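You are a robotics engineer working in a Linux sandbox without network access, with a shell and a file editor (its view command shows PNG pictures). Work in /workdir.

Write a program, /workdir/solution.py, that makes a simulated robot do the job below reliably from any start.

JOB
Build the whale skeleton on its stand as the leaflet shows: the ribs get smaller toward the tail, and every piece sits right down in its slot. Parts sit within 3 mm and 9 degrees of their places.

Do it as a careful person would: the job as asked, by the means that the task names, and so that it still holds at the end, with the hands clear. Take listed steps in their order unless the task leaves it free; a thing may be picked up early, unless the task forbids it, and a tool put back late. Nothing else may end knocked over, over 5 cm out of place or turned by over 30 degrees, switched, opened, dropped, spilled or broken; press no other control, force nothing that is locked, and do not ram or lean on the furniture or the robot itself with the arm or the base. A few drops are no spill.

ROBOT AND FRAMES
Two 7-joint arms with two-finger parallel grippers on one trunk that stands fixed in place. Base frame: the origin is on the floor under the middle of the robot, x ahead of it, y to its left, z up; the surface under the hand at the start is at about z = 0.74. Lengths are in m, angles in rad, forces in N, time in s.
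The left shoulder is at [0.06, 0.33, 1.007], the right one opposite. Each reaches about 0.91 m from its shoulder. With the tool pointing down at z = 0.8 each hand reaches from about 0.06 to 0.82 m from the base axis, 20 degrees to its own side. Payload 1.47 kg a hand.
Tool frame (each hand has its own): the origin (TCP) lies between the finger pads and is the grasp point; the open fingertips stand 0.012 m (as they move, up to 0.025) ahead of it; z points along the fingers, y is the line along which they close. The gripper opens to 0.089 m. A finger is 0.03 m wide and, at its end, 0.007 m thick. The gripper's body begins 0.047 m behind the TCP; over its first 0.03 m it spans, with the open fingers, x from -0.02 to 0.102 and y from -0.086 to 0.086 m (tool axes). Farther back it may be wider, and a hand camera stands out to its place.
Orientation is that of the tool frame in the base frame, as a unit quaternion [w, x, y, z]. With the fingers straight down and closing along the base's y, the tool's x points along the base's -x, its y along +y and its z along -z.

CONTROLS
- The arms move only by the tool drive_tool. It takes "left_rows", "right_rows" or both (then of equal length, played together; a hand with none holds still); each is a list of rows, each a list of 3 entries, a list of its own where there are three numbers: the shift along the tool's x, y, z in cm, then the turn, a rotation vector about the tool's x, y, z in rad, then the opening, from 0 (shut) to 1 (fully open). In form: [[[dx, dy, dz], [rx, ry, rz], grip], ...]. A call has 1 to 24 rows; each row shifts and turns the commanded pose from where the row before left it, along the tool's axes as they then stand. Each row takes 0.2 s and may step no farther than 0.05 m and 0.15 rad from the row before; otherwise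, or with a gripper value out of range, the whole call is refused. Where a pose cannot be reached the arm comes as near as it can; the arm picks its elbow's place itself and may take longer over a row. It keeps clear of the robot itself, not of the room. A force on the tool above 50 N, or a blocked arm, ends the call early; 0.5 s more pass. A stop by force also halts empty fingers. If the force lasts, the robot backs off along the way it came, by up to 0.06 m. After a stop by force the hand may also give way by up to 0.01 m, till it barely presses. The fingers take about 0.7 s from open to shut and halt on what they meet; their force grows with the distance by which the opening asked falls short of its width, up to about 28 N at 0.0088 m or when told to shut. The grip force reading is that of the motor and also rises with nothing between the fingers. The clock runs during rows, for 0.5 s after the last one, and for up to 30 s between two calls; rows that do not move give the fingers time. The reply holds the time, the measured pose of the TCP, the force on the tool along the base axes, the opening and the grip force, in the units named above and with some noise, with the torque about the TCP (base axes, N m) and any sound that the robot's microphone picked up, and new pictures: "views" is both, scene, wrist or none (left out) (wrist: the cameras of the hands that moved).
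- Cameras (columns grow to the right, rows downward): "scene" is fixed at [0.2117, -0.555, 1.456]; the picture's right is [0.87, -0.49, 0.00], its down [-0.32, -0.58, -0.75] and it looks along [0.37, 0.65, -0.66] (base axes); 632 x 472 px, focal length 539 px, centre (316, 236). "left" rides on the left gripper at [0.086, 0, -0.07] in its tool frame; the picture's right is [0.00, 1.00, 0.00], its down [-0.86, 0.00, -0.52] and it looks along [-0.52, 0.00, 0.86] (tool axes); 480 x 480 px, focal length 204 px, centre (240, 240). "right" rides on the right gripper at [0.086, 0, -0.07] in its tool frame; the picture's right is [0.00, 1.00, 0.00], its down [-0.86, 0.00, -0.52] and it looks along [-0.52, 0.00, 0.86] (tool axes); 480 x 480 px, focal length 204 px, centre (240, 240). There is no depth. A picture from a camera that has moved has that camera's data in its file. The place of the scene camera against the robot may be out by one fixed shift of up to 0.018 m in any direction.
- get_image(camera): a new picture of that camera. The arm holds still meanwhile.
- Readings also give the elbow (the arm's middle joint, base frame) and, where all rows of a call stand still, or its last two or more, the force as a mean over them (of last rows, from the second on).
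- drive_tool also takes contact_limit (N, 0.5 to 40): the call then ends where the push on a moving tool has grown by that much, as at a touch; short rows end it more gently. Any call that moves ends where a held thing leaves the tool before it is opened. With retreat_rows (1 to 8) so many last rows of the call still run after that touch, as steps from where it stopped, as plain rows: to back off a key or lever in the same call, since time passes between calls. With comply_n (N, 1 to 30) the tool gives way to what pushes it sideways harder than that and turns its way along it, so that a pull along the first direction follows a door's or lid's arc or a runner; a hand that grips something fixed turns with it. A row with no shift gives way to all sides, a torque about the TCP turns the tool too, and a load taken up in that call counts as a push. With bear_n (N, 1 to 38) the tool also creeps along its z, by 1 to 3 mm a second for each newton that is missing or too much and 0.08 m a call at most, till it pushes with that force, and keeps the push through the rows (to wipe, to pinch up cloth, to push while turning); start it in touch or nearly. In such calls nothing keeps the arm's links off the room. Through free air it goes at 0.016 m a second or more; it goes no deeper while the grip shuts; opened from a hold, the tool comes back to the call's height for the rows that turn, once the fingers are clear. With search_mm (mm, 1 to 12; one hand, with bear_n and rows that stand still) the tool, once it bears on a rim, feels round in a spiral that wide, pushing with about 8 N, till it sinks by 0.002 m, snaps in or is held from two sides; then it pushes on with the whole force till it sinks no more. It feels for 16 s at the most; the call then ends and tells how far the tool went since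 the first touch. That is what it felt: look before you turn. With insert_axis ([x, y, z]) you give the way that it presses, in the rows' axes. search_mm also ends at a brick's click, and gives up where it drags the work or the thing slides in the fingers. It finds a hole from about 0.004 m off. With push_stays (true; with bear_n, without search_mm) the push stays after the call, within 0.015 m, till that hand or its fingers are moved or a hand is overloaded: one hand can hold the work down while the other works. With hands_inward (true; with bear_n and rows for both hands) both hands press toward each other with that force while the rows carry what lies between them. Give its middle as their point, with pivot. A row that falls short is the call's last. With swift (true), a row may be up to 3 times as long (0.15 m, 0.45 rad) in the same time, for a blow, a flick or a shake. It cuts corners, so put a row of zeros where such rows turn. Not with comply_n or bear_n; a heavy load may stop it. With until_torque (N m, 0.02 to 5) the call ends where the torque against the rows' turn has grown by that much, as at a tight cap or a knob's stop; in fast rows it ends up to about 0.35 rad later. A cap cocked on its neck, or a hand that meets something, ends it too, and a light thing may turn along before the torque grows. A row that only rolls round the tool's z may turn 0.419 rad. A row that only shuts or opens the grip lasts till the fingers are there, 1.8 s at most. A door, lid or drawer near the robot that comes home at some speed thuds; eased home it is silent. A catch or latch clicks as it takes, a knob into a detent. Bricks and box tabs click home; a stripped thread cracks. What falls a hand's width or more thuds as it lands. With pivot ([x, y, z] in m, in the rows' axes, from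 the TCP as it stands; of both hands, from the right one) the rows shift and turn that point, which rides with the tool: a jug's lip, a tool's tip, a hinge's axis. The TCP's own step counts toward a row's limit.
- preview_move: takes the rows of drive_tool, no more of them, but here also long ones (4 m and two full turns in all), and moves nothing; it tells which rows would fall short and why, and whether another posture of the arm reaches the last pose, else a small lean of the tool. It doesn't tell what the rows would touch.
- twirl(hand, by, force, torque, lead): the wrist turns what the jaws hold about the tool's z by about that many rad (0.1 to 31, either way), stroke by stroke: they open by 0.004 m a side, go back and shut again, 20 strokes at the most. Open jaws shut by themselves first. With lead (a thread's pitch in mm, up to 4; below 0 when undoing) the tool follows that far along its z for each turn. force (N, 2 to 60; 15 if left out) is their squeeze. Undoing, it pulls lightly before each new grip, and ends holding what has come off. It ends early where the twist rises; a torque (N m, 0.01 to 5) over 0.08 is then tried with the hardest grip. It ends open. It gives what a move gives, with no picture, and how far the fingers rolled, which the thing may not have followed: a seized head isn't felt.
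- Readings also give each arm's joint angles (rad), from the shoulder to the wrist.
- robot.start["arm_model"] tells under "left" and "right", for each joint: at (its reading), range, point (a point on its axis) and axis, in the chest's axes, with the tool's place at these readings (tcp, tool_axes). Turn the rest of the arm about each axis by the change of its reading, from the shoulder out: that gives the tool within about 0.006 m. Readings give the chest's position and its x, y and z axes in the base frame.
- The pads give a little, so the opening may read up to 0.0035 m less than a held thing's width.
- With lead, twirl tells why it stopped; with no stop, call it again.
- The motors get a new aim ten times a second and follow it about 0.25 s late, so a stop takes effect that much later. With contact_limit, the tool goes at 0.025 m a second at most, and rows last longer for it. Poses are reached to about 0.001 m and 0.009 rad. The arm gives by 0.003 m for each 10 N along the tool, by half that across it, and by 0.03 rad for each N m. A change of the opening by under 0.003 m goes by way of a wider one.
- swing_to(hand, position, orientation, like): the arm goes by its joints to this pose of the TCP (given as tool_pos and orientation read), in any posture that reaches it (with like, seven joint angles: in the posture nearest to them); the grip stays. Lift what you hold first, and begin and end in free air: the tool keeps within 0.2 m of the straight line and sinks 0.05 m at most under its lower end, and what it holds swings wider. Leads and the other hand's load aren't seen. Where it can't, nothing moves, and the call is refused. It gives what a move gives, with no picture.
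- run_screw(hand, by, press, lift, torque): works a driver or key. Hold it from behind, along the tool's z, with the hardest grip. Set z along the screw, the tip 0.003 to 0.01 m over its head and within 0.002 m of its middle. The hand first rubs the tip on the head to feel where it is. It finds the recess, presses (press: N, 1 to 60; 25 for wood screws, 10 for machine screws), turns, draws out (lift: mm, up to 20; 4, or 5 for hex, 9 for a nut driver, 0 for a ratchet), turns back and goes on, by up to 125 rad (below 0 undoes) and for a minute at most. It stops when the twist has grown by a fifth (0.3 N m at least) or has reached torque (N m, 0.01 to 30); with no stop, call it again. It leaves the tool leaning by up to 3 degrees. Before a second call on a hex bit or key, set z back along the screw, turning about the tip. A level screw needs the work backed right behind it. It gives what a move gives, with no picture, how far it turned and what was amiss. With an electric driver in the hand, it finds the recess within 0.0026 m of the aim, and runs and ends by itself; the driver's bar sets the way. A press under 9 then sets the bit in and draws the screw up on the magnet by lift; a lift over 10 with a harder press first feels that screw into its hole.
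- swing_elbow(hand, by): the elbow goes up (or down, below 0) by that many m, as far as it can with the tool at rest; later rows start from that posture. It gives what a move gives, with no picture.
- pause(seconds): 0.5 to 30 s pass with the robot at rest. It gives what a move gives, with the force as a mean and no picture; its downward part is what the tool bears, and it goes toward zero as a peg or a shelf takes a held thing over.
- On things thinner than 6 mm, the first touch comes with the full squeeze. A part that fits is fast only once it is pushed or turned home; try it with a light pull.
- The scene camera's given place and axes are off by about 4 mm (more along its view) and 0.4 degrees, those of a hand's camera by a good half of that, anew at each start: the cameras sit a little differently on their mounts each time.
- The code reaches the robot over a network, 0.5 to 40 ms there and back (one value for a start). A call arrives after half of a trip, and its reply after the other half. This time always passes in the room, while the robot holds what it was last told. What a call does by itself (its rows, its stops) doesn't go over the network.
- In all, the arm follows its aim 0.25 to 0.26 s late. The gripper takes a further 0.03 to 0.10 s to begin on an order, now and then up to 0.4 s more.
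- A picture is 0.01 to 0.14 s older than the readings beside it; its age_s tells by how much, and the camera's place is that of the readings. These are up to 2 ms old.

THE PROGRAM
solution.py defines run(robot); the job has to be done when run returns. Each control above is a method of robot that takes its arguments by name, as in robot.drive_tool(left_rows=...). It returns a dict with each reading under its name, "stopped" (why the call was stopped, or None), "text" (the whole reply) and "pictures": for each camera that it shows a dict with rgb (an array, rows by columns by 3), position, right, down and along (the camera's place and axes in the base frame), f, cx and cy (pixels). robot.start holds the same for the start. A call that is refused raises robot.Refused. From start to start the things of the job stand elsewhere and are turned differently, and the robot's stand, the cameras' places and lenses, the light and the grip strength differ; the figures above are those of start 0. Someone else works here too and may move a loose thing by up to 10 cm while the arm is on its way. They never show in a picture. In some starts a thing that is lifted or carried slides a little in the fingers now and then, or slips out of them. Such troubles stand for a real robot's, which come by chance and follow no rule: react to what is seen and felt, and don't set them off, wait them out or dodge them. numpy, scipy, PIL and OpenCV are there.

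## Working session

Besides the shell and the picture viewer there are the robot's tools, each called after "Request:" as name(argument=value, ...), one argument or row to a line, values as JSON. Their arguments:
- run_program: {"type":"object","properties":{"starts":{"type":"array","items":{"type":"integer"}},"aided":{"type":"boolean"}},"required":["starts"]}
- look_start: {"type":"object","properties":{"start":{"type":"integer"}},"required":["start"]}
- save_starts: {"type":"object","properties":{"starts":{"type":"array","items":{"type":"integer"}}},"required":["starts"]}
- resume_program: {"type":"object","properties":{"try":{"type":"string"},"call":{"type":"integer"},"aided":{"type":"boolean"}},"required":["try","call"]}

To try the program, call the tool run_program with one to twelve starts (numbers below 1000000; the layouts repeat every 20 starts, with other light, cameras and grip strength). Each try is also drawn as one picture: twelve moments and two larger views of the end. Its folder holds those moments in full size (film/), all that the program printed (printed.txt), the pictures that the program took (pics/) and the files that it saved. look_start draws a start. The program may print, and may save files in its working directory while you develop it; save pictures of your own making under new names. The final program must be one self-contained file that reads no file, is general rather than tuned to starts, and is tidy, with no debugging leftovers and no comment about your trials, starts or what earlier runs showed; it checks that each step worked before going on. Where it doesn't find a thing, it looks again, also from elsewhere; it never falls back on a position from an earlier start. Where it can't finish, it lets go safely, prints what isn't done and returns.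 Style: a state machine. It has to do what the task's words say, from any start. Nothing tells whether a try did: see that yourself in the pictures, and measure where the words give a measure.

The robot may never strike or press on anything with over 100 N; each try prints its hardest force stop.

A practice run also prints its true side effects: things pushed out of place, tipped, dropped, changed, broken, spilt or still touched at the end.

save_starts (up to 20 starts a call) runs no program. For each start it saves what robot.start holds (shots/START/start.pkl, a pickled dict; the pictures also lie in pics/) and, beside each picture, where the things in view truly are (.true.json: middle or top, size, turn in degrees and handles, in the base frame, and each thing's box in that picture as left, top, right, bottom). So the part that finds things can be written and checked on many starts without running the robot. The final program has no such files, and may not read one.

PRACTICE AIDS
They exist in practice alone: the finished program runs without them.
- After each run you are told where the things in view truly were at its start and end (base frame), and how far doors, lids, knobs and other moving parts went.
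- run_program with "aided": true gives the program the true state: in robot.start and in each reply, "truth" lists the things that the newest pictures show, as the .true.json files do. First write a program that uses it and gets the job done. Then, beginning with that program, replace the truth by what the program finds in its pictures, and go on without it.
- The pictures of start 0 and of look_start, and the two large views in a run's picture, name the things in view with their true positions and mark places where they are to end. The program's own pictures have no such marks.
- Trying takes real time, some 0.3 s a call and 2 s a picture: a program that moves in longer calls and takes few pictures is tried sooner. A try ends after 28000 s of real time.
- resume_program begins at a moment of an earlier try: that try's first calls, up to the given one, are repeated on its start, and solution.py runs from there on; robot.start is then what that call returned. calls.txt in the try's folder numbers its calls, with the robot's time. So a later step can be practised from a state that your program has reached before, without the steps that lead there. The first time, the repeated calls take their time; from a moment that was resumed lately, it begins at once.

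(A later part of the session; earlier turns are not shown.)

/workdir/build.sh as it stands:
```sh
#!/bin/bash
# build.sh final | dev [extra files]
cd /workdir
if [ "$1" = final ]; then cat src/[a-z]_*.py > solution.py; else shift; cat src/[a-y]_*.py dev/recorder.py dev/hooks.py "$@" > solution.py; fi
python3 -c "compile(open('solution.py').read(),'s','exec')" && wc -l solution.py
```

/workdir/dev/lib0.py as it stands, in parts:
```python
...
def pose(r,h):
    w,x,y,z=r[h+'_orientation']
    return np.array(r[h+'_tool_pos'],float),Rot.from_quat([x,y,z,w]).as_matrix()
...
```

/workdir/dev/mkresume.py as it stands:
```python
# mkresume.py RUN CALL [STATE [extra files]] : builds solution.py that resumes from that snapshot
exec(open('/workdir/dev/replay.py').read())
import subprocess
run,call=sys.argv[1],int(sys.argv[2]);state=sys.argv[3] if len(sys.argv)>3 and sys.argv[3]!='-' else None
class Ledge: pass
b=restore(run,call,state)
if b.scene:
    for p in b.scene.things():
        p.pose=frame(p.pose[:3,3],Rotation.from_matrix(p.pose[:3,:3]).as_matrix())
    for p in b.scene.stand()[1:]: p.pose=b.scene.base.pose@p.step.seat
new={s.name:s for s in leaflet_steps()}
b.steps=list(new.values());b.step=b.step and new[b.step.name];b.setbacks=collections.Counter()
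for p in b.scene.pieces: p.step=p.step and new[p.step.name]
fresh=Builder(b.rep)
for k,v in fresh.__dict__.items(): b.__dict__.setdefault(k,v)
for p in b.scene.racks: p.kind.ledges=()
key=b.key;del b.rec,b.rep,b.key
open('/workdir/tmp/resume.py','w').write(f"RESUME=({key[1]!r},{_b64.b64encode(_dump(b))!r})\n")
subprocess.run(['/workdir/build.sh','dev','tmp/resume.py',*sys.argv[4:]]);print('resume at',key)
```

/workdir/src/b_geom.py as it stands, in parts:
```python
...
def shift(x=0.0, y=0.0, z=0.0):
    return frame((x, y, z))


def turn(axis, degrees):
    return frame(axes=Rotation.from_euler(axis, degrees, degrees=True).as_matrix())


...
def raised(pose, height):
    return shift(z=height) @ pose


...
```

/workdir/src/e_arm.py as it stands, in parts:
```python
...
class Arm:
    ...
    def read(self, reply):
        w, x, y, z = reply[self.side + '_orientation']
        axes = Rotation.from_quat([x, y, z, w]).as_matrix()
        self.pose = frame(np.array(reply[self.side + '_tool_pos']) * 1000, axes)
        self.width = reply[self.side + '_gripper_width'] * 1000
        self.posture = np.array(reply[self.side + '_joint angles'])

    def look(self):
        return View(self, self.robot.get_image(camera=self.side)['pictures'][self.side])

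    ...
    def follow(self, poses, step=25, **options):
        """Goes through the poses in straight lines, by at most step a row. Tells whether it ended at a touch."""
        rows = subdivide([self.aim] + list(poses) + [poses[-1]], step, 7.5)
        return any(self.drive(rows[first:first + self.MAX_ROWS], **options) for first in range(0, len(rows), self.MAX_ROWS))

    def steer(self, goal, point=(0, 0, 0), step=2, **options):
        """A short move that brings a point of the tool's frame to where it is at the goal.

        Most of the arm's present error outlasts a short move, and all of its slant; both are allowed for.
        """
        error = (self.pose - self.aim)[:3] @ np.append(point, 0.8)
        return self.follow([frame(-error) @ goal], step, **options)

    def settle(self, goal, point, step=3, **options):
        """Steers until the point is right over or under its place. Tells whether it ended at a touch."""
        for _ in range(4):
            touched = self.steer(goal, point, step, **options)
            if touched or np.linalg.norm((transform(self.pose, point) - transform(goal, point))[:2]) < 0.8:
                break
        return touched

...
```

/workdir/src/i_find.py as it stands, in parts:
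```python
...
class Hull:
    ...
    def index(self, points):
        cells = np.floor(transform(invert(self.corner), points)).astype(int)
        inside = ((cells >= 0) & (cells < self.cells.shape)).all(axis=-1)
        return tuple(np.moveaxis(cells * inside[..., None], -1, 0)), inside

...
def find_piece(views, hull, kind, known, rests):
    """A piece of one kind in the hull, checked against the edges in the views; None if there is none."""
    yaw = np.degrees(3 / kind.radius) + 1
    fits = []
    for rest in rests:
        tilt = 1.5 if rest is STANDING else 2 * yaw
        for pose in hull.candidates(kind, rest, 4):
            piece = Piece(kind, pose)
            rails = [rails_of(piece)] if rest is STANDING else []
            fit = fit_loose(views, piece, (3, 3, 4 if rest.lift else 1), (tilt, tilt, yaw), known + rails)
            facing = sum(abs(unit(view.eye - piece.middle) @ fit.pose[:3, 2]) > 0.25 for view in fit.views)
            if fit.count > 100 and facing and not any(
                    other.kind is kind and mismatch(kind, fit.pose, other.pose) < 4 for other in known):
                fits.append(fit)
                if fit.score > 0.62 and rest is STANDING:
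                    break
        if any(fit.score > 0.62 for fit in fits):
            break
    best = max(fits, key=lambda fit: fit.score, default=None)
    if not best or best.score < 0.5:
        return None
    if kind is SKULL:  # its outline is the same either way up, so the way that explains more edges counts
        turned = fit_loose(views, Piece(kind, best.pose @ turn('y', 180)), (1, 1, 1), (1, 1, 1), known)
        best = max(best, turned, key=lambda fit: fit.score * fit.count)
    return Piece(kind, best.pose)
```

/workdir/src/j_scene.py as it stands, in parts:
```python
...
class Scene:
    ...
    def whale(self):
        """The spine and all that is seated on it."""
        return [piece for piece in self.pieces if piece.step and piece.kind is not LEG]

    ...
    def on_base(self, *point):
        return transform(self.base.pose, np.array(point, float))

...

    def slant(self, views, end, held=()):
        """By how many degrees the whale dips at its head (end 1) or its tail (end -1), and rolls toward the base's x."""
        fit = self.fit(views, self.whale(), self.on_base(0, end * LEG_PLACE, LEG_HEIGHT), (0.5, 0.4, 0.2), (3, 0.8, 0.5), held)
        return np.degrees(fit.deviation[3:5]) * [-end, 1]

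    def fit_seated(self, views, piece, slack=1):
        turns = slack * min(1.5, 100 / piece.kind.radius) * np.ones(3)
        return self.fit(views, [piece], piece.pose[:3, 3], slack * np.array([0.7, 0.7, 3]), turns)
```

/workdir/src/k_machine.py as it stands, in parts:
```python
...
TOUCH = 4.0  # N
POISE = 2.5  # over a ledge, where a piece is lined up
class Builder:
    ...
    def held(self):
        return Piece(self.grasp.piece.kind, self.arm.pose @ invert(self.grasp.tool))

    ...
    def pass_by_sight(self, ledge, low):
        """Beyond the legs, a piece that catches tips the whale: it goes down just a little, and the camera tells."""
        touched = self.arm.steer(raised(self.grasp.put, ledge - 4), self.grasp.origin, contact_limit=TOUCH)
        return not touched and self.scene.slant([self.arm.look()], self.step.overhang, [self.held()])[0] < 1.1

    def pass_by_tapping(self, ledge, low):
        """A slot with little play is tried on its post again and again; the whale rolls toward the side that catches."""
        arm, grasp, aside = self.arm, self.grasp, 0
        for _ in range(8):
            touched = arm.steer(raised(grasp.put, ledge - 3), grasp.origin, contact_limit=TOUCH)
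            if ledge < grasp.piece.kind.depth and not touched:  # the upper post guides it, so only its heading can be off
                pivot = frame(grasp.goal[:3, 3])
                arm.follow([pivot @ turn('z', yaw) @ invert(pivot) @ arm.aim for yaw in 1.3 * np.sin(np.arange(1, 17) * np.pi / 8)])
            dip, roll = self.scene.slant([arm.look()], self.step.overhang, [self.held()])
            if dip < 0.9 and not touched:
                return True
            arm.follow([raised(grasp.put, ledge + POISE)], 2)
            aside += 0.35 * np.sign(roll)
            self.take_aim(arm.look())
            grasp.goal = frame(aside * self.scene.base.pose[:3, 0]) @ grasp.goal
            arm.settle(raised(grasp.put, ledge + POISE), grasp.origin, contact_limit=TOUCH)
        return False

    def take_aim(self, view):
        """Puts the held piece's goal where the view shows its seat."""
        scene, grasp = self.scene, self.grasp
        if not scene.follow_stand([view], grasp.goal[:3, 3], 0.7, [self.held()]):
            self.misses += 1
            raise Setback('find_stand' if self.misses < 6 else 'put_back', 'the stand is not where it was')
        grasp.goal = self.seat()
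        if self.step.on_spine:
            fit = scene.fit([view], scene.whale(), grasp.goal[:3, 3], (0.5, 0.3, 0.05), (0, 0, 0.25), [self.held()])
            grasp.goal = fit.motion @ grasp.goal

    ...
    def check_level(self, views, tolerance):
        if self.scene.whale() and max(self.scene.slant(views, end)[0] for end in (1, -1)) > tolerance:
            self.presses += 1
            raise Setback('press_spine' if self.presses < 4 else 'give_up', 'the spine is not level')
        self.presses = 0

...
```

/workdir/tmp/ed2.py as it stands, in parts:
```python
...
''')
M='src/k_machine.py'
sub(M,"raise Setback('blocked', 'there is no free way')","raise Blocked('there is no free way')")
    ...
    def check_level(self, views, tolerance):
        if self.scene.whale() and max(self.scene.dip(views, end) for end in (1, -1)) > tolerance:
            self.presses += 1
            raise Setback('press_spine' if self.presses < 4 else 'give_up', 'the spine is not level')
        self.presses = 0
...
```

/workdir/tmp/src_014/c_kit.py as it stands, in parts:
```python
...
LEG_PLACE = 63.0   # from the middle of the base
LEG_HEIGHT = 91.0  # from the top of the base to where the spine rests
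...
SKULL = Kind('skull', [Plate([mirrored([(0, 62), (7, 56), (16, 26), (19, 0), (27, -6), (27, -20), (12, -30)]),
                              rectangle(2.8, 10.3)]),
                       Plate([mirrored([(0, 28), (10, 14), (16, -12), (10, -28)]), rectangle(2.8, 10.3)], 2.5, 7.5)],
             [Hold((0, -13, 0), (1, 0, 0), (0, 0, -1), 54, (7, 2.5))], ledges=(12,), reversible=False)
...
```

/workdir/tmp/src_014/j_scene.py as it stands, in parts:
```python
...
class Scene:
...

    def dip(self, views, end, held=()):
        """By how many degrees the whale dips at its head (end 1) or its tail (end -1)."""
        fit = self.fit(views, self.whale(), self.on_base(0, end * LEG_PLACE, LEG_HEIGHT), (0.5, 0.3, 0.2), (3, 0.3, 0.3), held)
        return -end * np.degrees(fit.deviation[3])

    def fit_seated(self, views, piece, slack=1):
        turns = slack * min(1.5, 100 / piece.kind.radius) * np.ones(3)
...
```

```bash
cd /workdir && python3 - <<'E'
p='src/i_find.py';s=open(p).read()
s=s.replace("best = max(best, turned, key=lambda fit: fit.score * fit.count)","best = max(best, turned, key=lambda fit: fit.score * np.sqrt(fit.count))").replace("so the way that explains more edges counts","so the edges of its cap count too")
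open(p,'w').write(s)
p='src/j_scene.py';s=open(p).read()
old=s[s.index("    def slant("):s.index("    def fit_seated")]
new='''    def dip(self, views, end, held=()):
        """By how many degrees the whale dips at its head (end 1) or its tail (end -1)."""
        fit = self.fit(views, self.whale(), self.on_base(0, end * LEG_PLACE, LEG_HEIGHT), (0.6, 0.6, 0.2), (3, 1, 0.7), held)
        return -end * np.degrees(fit.deviation[3])

'''
open(p,'w').write(s.replace(old,new))
p='src/k_machine.py';s=open(p).read()
s=s.replace("self.scene.slant([self.arm.look()], self.step.overhang, [self.held()])[0] < 1.1","self.scene.dip([self.arm.look()], self.step.overhang, [self.held()]) < 1.1")
s=s.replace("max(self.scene.slant(views, end)[0] for end in (1, -1))","max(self.scene.dip(views, end) for end in (1, -1))")
old=s[s.index("    def pass_by_tapping"):s.index("    def take_aim")]
new='''    def pass_by_tapping(self, ledge, low):
        """A slot with little play is tried on its post again and again. Once an upper post guides it, only its heading can be off."""
        arm, grasp, goal = self.arm, self.grasp, self.grasp.goal
        for change in (0, 1, -1, 0, 2, -2, 0, 0):
            touched = arm.steer(raised(grasp.put, ledge - 3), grasp.origin, contact_limit=TOUCH)
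            if not touched and self.scene.dip([arm.look()], self.step.overhang, [self.held()]) < 0.5:
                return True
            arm.follow([raised(grasp.put, ledge + POISE)], 2)
            if ledge < grasp.piece.kind.depth:
                grasp.goal = goal @ turn('z', 0.4 * change)
            else:
                self.take_aim(arm.look())
                grasp.goal = grasp.goal @ shift(x=0.3 * change)
            arm.settle(raised(grasp.put, ledge + POISE), grasp.origin, contact_limit=TOUCH)
        return False

'''
open(p,'w').write(s.replace(old,new))
E
cat > tmp/exp_fix.py <<'E'
def dev_setup(b,rec):
    b.SETBACKS_A_STEP=4
    for p in b.scene.pieces:
        if p.kind is SKULL and p.pose[2,2]<0: p.pose=p.pose@turn('y',180)
E
python3 dev/mkresume.py 020 23 align tmp/exp_fix.py; cat tmp/surv.txt | grep -A3 015_start3 | head -1 | cut -c1-100
```

```text
1984 solution.py
resume at (23, 'align')
015_start3 18 found 18 22s [('skull', np.float64(1.0), array([ 626.5, -194.4,  761.7])), ('fluke', n
```

Request:
resume_program(
  try="020_start10",
  call=643,
  aided=true,
)

```text
start 10: the program ran to its end; ended at 1217 s after 105 calls; force stops 0; side effects: none; picture: runs/024_start10/film.png
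truly, at the start (base frame, m): stand leg middle [0.59, 0.22, 0.807], turned -90.0 degrees; stand leg middle [0.59, 0.145, 0.807], turned -90.0 degrees; whale spine middle [0.65, 0.065, 0.771], turned -90.0 degrees; flipper piece middle [0.59, -0.03, 0.787], turned -90.0 degrees; large rib middle [0.39, 0.4, 0.797], turned -90.0 degrees; large rib middle [0.47, 0.31, 0.797], turned -90.0 degrees; large rib middle [0.55, 0.4, 0.797], turned -90.0 degrees; medium rib middle [0.47, 0.405, 0.789], turned -90.0 degrees; medium rib middle [0.55, 0.305, 0.789], turned -90.0 degrees; small rib middle [0.39, 0.305, 0.781], turned -90.0 degrees; small rib middle [0.63, 0.36, 0.781], turned -90.0 degrees; wide tail bone middle [0.38, 0.21, 0.772], turned -90.0 degrees; wide tail bone middle [0.38, 0.06, 0.772], turned -90.0 degrees; wide tail bone middle [0.38, -0.015, 0.772], turned -90.0 degrees; narrow tail bone middle [0.38, 0.135, 0.768], turned -90.0 degrees; narrow tail bone middle [0.38, -0.085, 0.768], turned -90.0 degrees
truly, at the end (base frame, m): stand leg middle [0.485, -0.003, 0.817], turned -180.0 degrees; stand leg middle [0.485, 0.123, 0.817], turned 180.0 degrees; whale spine middle [0.485, 0.065, 0.861], turned -90.0 degrees; flipper piece middle [0.484, 0.15, 0.854], turned 0.0 degrees; large rib middle [0.485, 0.096, 0.854], turned -180.0 degrees; large rib middle [0.485, 0.114, 0.853], turned 0.0 degrees; large rib middle [0.485, 0.132, 0.851], turned -180.0 degrees; medium rib middle [0.485, 0.078, 0.863], turned -180.0 degrees; medium rib middle [0.485, 0.06, 0.864], turned 0.0 degrees; small rib middle [0.485, 0.024, 0.87], turned 0.0 degrees; small rib middle [0.485, 0.042, 0.871], turned 0.0 degrees; wide tail bone middle [0.485, 0.006, 0.88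], turned 0.0 degrees; wide tail bone middle [0.485, -0.012, 0.878], turned -180.0 degrees; wide tail bone middle [0.485, -0.03, 0.875], turned -180.0 degrees; narrow tail bone middle [0.485, -0.048, 0.868], turned 0.0 degrees; narrow tail bone middle [0.485, -0.066, 0.864], turned 0.0 degrees
The whale is built.
calls 106 real 279
```

```bash
cd /workdir && cat runs/024_start10/printed.txt; cat runs/024_start10/trace.txt | cut -c1-170 | head -120
```

```text
The whale is built.
calls 106 real 279
[0 1056s] align 
    pic 1 r [484.9 194.2 905.6] err [0.44 0.41 1.38] w56.0 | held true-model [ 0.18  0.3  -0.36] tilt 1
      fit see_held     jaw        v1 s 0.73 n485  [-0.09  0.01  0.23] [-0.03  0.11  0.02]
      fit follow_stand base       v1 s 0.72 n1497 [ 0.12 -0.52  0.05] [-0.   -0.   -0.01]
      fit take_aim     fluke      v1 s 0.69 n1311 [-0.02 -0.    0.05] [-0.  0.  0.]
[1 1056s] insert 
    pic 4 r [484.1 199.5 889. ] err [-0.17  1.87 -0.38] w56.1 | held true-model [-0.04 -0.08  0.52] tilt 1
      fit dip          fluke      v1 s 0.70 n1276 [-0.22  0.3  -0.02] [ 0.03  0.07 -0.08]
    [4] ledge 24 ok held-seat [-0.04  0.31 25.66] -> [-0.44  1.31 20.46] goal-seat [-0.02 -0.  ]
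    pic 7 r [484.3 197.9 877.9] err [-0.18  1.05  0.28] w56.1 | held true-model [0.76 0.52 0.62] tilt 1
      fit dip          fluke      v1 s 0.69 n1364 [-0.15 -0.19  0.15] [ 0.04  0.3  -0.13]
    [7] ledge 12 ok held-seat [ 0.16  0.15 14.79] -> [-0.24 -0.29  9.36] goal-seat [-0.02 -0.  ]
[10 1069s] verify 
    pic 11 r [484.7 198.6 920.7] err [ 0.03  1.26 -0.16] w61.6
      fit follow_stand base       v1 s 0.79 n1743 [ 0.05  0.22 -0.01] [-0.    0.   -0.04]
      fit fit_seated   jaw        v1 s 0.97 n360  [-0.05  0.02 -0.01] [-0.26 -0.28  0.07]
[11 1069s] choose 
[11 1069s] approach skull
      right cost -0.80 lean 0 0 yaw -90 -90 w 54 open 68 tool [  0.   -13.    14.17] at [ 526.74 -238.15  761.62]
    pic 15 r [ 527.6 -259.2  825.3] err [ 1.05 -0.93 -0.46] w67.5
      fit approach     skull      v1 s 0.84 n288  [-0.04 -0.14  0.07] [ 0.26  0.04 -0.01]
[15 1076s] grip 
[18 1082s] lift 
    pic 20 r [ 526.4 -257.3  795.2] err [-0.26  0.9  -0.7 ] w53.9 | held true-model [-0.42  0.42  0.57] tilt 1
      fit see_held     skull      v1 s 0.81 n339  [-0.34  0.06 -0.09] [-0.18  0.19 -0.13]
[20 1084s] carry 
[22 1093s] align 
    pic 23 r [483.6 191.7 904.4] err [-0.93  1.9  -0.86] w53.9 | held true-model [0.42 0.05 0.3 ] tilt 1
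      fit see_held     skull      v1 s 0.53 n337  [-0.09  0.    0.17] [-0.02  0.21  0.01]
      fit follow_stand base       v1 s 0.69 n1699 [ 0.05 -0.15  0.01] [-0.    0.    0.01]
      fit take_aim     jaw        v1 s 0.70 n1469 [-0.01 -0.    0.01] [-0.  0.  0.]
[23 1093s] insert 
    pic 26 r [484.9 189.8 890.7] err [ 0.04  1.41 -0.38] w53.9 | held true-model [ 0.11 -0.15  0.21] tilt 1 | spine [0.485, 0.065, 0.863] tilt 2
      fit dip          jaw        v1 s 0.70 n1575 [-0.11 -0.37 -0.13] [-1.84 -0.44 -0.05]
    pic 28 r [484.4 191.  895.2] err [-0.17  1.51 -0.75] w53.9 | held true-model [ 0.61 -0.35  0.71] tilt 1
      fit follow_stand base       v1 s 0.70 n1680 [-0.11 -0.05  0.03] [-0.   -0.   -0.05]
      fit take_aim     jaw        v1 s 0.68 n1580 [-0.01  0.    0.03] [-0.  0.  0.]
    pic 31 r [484.1 189.5 890.1] err [-0.21  1.22 -0.31] w53.9 | held true-model [-0.09  0.15  0.81] tilt 1 | spine [0.484, 0.065, 0.864] tilt 2
      fit dip          jaw        v1 s 0.65 n1630 [ 0.05 -0.35 -0.08] [-2.38  0.6  -0.25]
    pic 33 r [484.4 190.1 895.8] err [-0.05  0.64 -0.2 ] w53.9 | held true-model [-0.39 -0.45  0.11] tilt 1
      fit follow_stand base       v1 s 0.69 n1689 [0.27 0.04 0.05] [-0.    0.   -0.03]
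      fit take_aim     jaw        v1 s 0.68 n1543 [0.   0.   0.03] [-0.    0.   -0.01]
    pic 36 r [484.6 190.5 891.1] err [-0.84  1.21  0.95] w53.9 | held true-model [ 0.41  0.15 -0.19] tilt 1 | spine [0.485, 0.065, 0.863] tilt 2
      fit dip          jaw        v1 s 0.65 n1631 [ 0.16 -0.14  0.21] [-1.86  0.67 -0.04]
    pic 38 r [484.5 190.4 896.3] err [-0.52  0.91  0.25] w53.9 | held true-model [0.51 0.25 0.61] tilt 1
      fit follow_stand base       v1 s 0.70 n1659 [-0.17  0.1  -0.02] [ 0.   -0.   -0.01]
      fit take_aim     jaw        v1 s 0.67 n1564 [ 0.01 -0.   -0.02] [ 0.  0. -0.]
    pic 44 r [483.6 190.  890.2] err [-0.36  1.12  0.47] w53.9 | held true-model [0.41 0.65 0.71] tilt 1 | spine [0.485, 0.065, 0.864] tilt 2
      fit dip          jaw        v1 s 0.69 n1629 [ 0.03 -0.78  0.05] [-2.43  0.53  0.04]
    pic 46 r [484.  191.7 896.4] err [-0.25  2.12  0.42] w53.9 | held true-model [ 0.01 -0.05  0.51] tilt 1
      fit follow_stand base       v1 s 0.69 n1728 [-0.02  0.2   0.02] [-0.   -0.   -0.02]
      fit take_aim     jaw        v1 s 0.67 n1594 [0.01 0.   0.01] [-0. -0. -0.]
    pic 49 r [484.7 189.1 891.3] err [-0.01  0.93  1.12] w53.9 | held true-model [ 0.31 -0.45  0.61] tilt 1 | spine [0.484, 0.064, 0.863] tilt 2
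      fit dip          jaw        v1 s 0.68 n1638 [ 0.24 -1.41 -0.05] [-1.53  0.9  -0.13]
    pic 51 r [484.5 190.6 896.1] err [-0.04  0.81  0.07] w53.9 | held true-model [0.51 0.05 0.81] tilt 1
      fit follow_stand base       v1 s 0.68 n1695 [ 0.28 -0.2  -0.01] [ 0.    0.   -0.01]
      fit take_aim     jaw        v1 s 0.67 n1541 [ 0.   -0.   -0.01] [ 0.  0. -0.]
    pic 54 r [486.1 190.1 892.1] err [0.68 1.15 1.74] w53.9 | held true-model [-0.09 -0.45 -0.19] tilt 1 | spine [0.484, 0.065, 0.862] tilt 1
      fit dip          jaw        v1 s 0.69 n1570 [ 0.19 -0.44  0.06] [-0.96 -0.54 -0.3 ]
    pic 56 r [486.1 190.7 896.7] err [0.7  1.12 0.7 ] w53.9 | held true-model [-0.09 -0.05  0.21] tilt 1
      fit follow_stand base       v1 s 0.70 n1653 [-0.02 -0.34  0.  ] [-0.  0.  0.]
      fit take_aim     jaw        v1 s 0.69 n1523 [ 0.01 -0.    0.  ] [-0.  0. -0.]
    pic 59 r [483.4 189.3 891.2] err [-0.96  0.83  0.98] w53.9 | held true-model [0.61 0.35 0.71] tilt 1 | spine [0.486, 0.064, 0.863] tilt 2
      fit dip          jaw        v1 s 0.67 n1657 [-0.04 -0.94 -0.08] [-1.56  0.29  0.86]
    pic 61 r [483.1 190.6 896.8] err [-1.09  1.35  0.79] w53.9 | held true-model [-0.09  0.05  0.11] tilt 1
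      fit follow_stand base       v1 s 0.71 n1651 [-0.26  0.09  0.02] [-0.   -0.    0.11]
      fit take_aim     jaw        v1 s 0.71 n1527 [-0.03 -0.    0.02] [-0.   -0.    0.01]
    pic 64 r [485.6 189.2 889.2] err [ 0.24  1.19 -0.3 ] w53.9 | held true-model [ 0.41 -0.55 -0.29] tilt 1
      fit dip          jaw        v1 s 0.67 n1591 [ 0.45 -0.14  0.18] [ 0.02  0.24 -0.18]
    [64] ledge 12 ok held-seat [ 0.35 -0.19 14.36] -> [ 1.05 -0.29  7.76] goal-seat [-0.06 -0.16]
[67 1143s] verify 
    pic 68 r [483.9 190.1 935.5] err [-0.4   1.72  1.23] w59.6
      fit follow_stand base       v1 s 0.76 n1789 [ 0.18  0.09 -0.03] [0.   0.   0.05]
      fit fit_seated   skull      v1 s 0.67 n264  [-0.04 -0.24 -0.04] [0.09 0.03 0.29]
[68 1143s] choose 
[68 1143s] inspect 
    pic 72 r [474.8 -37.2 975.9] err [ 0.13 -0.13  0.67] w59.6
    pic 76 r [471.9 -60.3 974.9] err [ 0.05  0.24 -0.33] w59.6
    pic 80 r [495.8 -64.3 975.3] err [ 0.48 -0.95  0.07] w59.6
    pic 86 l [470.6  59.7 976. ] err [-0.46 -0.09  0.77] w18.0
    pic 90 l [498.9  59.8 976.2] err [0.21 0.01 0.97] w18.0
    pic 94 l [475.  156.9 975.7] err [0.57 0.25 0.47] w18.0
    pic 98 l [470.9 180.7 974.9] err [-0.71  0.59 -0.33] w18.0
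    pic 102 l [495.7 184.1 975.8] err [0.62 1.17 0.57] w18.0
      fit follow_stand base       v8 s 0.71 n14629 [-0.24  0.21  0.07] [-0.    0.   -0.01]
      fit dip          skull      v8 s 0.75 n12063 [-0.    0.01  0.01] [-0.    0.15  0.  ]
      fit dip          skull      v8 s 0.75 n12061 [0.01 0.01 0.02] [-0.    0.15  0.  ]
      fit fit_seated   skull      v8 s 0.81 n1342 [-0.03 -0.36  0.12] [-0.01  0.05  0.44]
      fit fit_seated   skull      v8 s 0.81 n1343 [-0.02 -0.36  0.11] [-0.01  0.05  0.44]
      fit fit_seated   jaw        v8 s 0.91 n751  [-0.02 -0.19  0.32] [-0.17  0.3  -0.06]
      fit fit_seated   jaw        v8 s 0.91 n752  [-0.04 -0.19  0.33] [-0.16  0.39 -0.07]
      fit fit_seated   fluke      v8 s 0.96 n885  [ 0.06 -0.1   0.13] [-0.21  0.14  0.06]
      fit fit_seated   fluke      v8 s 0.96 n885  [ 0.06 -0.1   0.12] [-0.24  0.14  0.07]
      fit fit_seated   narrow tai v8 s 0.65 n239  [-0.18  0.16 -0.09] [-0.48  0.05 -0.2 ]
      fit fit_seated   narrow tai v8 s 0.65 n239  [-0.21  0.13 -0.12] [-0.55  0.11 -0.46]
      fit fit_seated   narrow tai v8 s 0.63 n232  [-0.25  0.07 -0.18] [-0.14  0.25 -0.2 ]
      fit fit_seated   narrow tai v8 s 0.63 n232  [-0.32  0.08 -0.16] [-0.25  0.37 -0.64]
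      fit fit_seated   wide tail  v8 s 0.66 n381  [ 0.29 -0.34 -0.06] [-0.27  0.07 -0.13]
      fit fit_seated   wide tail  v8 s 0.66 n381  [ 0.32 -0.37 -0.03] [-0.35 -0.   -0.06]
      fit fit_seated   wide tail  v8 s 0.68 n397  [-0.03 -0.21  0.1 ] [-0.52  0.16  0.19]
      fit fit_seated   wide tail  v8 s 0.68 n395  [-0.03 -0.22  0.09] [-0.62  0.11  0.25]
      fit fit_seated   wide tail  v8 s 0.65 n453  [0.36 0.03 0.13] [-0.41  0.63 -0.7 ]
      fit fit_seated   wide tail  v8 s 0.66 n451  [0.41 0.01 0.16] [-0.49  0.51 -0.79]
      fit fit_seated   flipper pi v8 s 0.84 n1004 [-0.13  0.2  -0.08] [ 0.21  0.04 -0.51]
      fit fit_seated   flipper pi v8 s 0.84 n1003 [-0.13  0.2  -0.08] [ 0.21  0.04 -0.51]
      fit fit_seated   small rib  v8 s 0.68 n569  [-0.04  0.27  0.09] [-0.1   0.33 -0.44]
      fit fit_seated   small rib  v8 s 0.68 n569  [-0.04  0.26  0.08] [-0.09  0.36 -0.45]
      fit fit_seated   small rib  v8 s 0.67 n554  [-0.19  0.33 -0.05] [0.05 0.11 0.33]
      fit fit_seated   small rib  v8 s 0.67 n555  [-0.2   0.34 -0.02] [0.05 0.11 0.35]
      fit fit_seated   medium rib v8 s 0.71 n697  [-0.12  0.25 -0.07] [-0.06  0.16  0.04]
      fit fit_seated   medium rib v8 s 0.74 n657  [-0.12  0.29 -0.06] [-0.06  0.15  0.14]
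      fit fit_seated   medium rib v8 s 0.71 n708  [ 0.14  0.15 -0.03] [ 0.06  0.21 -0.17]
      fit fit_seated   medium rib v8 s 0.71 n708  [ 0.14  0.15 -0.02] [ 0.04  0.21 -0.19]
      fit fit_seated   large rib  v8 s 0.74 n916  [-0.21  0.03 -0.11] [ 0.05  0.06 -0.12]
      fit fit_seated   large rib  v8 s 0.74 n916  [-0.23  0.03 -0.1 ] [ 0.04  0.05 -0.12]
      fit fit_seated   large rib  v8 s 0.72 n895  [ 0.19 -0.17 -0.03] [0.04 0.   0.  ]
      fit fit_seated   large rib  v8 s 0.72 n895  [ 0.18 -0.17 -0.01] [ 0.05 -0.01 -0.01]
      fit fit_seated   large rib  v8 s 0.72 n755  [ 0.16 -0.18 -0.15] [0.03 0.24 0.24]
      fit fit_seated   large rib  v8 s 0.72 n753  [ 0.15 -0.18 -0.16] [0.04 0.25 0.24]
```

View /workdir/runs/024_start10/film.png

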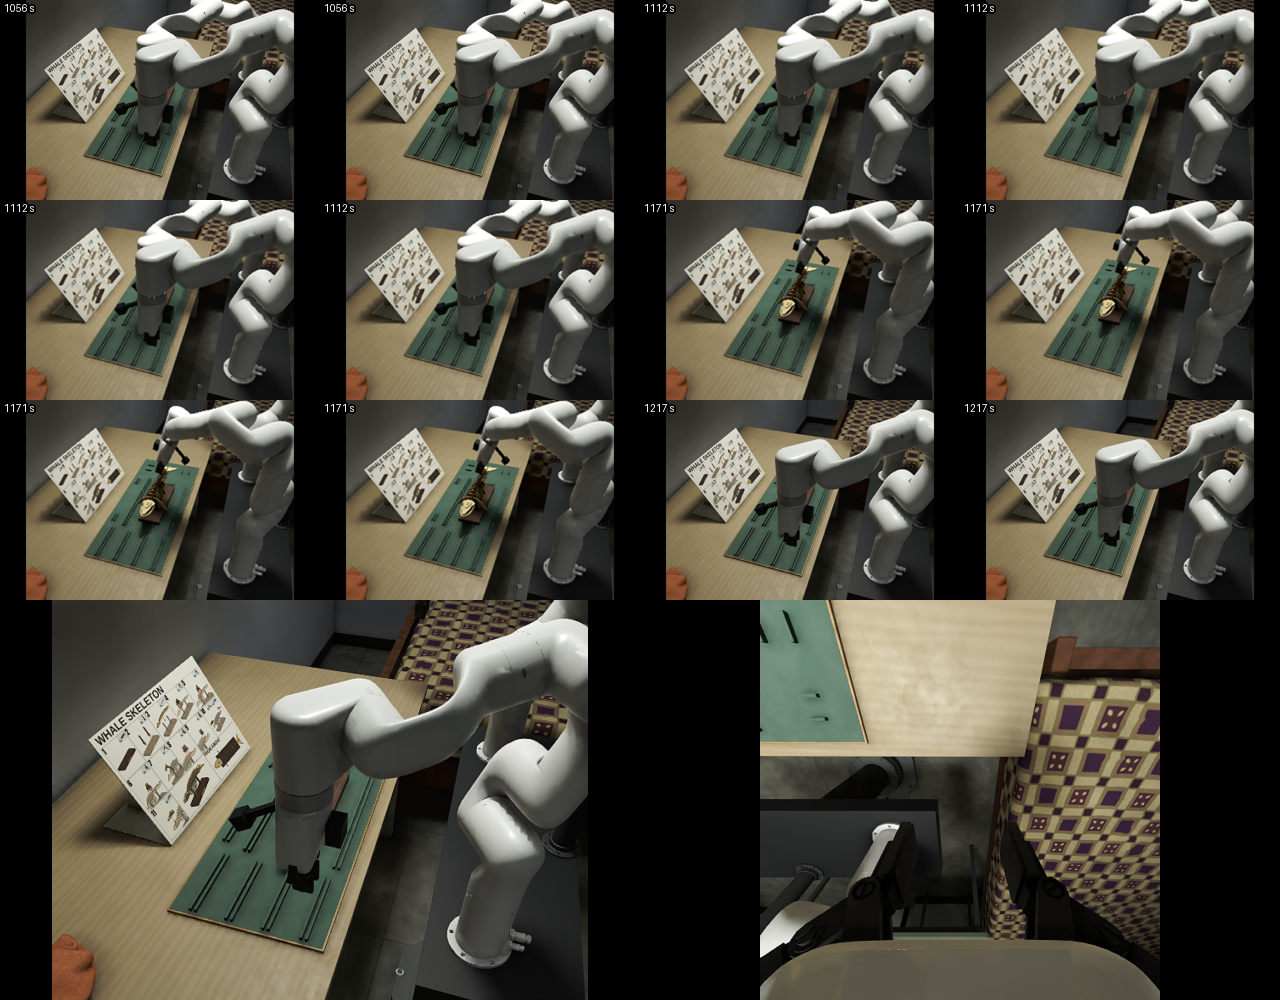

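```bash
cd /workdir; ls runs/024_start10 runs/024_start10/film; ./build.sh dev; cp solution.py tmp/good_024.py; cat dev/recorder.py
```

```text
runs/024_start10:
calls.txt
film
film.png
log.pkl
pics
printed.txt
snap.pkl
solution.py
trace.txt

runs/024_start10/film:
00_1056s.png
01_1056s.png
02_1112s.png
03_1112s.png
04_1112s.png
05_1112s.png
06_1171s.png
07_1171s.png
08_1171s.png
09_1171s.png
10_1217s.png
11_1217s.png
1979 solution.py

import pickle as _pickle, time as _time
class Recorder:
    """dev only: logs calls and replies"""
    def __init__(s,robot):
        s._r=robot;s.start=robot.start;s.Refused=robot.Refused;s.log=[('start',{},s._pack(robot.start),0)];s.t0=_time.time();s.notes=[];s.truth=robot.start.get('truth')
    def _pack(s,r):
        r=dict(r)
        if r.get('pictures'): r['pictures']={k:dict(p,rgb=cv2.imencode('.png',p['rgb'])[1]) for k,p in r['pictures'].items()}
        return r
    def note(s,*a): s.notes.append((len(s.log),)+a)
    def __getattr__(s,name):
        def call(**kw):
            try: r=getattr(s._r,name)(**kw)
            except s.Refused as e:
                s.log.append((name,kw,str(e),_time.time()-s.t0));raise
            s.log.append((name,kw,s._pack(r),_time.time()-s.t0))
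            if 'truth' in r and r.get('pictures'): s.truth=r['truth']
            return r
        return call
    def save(s): _pickle.dump((s.log,s.notes),open('log.pkl','wb'))
```

```bash
cd /workdir && sed -i 's/def dev_setup(b,rec): b.SETBACKS_A_STEP=4/def dev_setup(b,rec): b.SETBACKS_A_STEP=7/' dev/hooks.py && ./build.sh dev
```

```text
1979 solution.py
```

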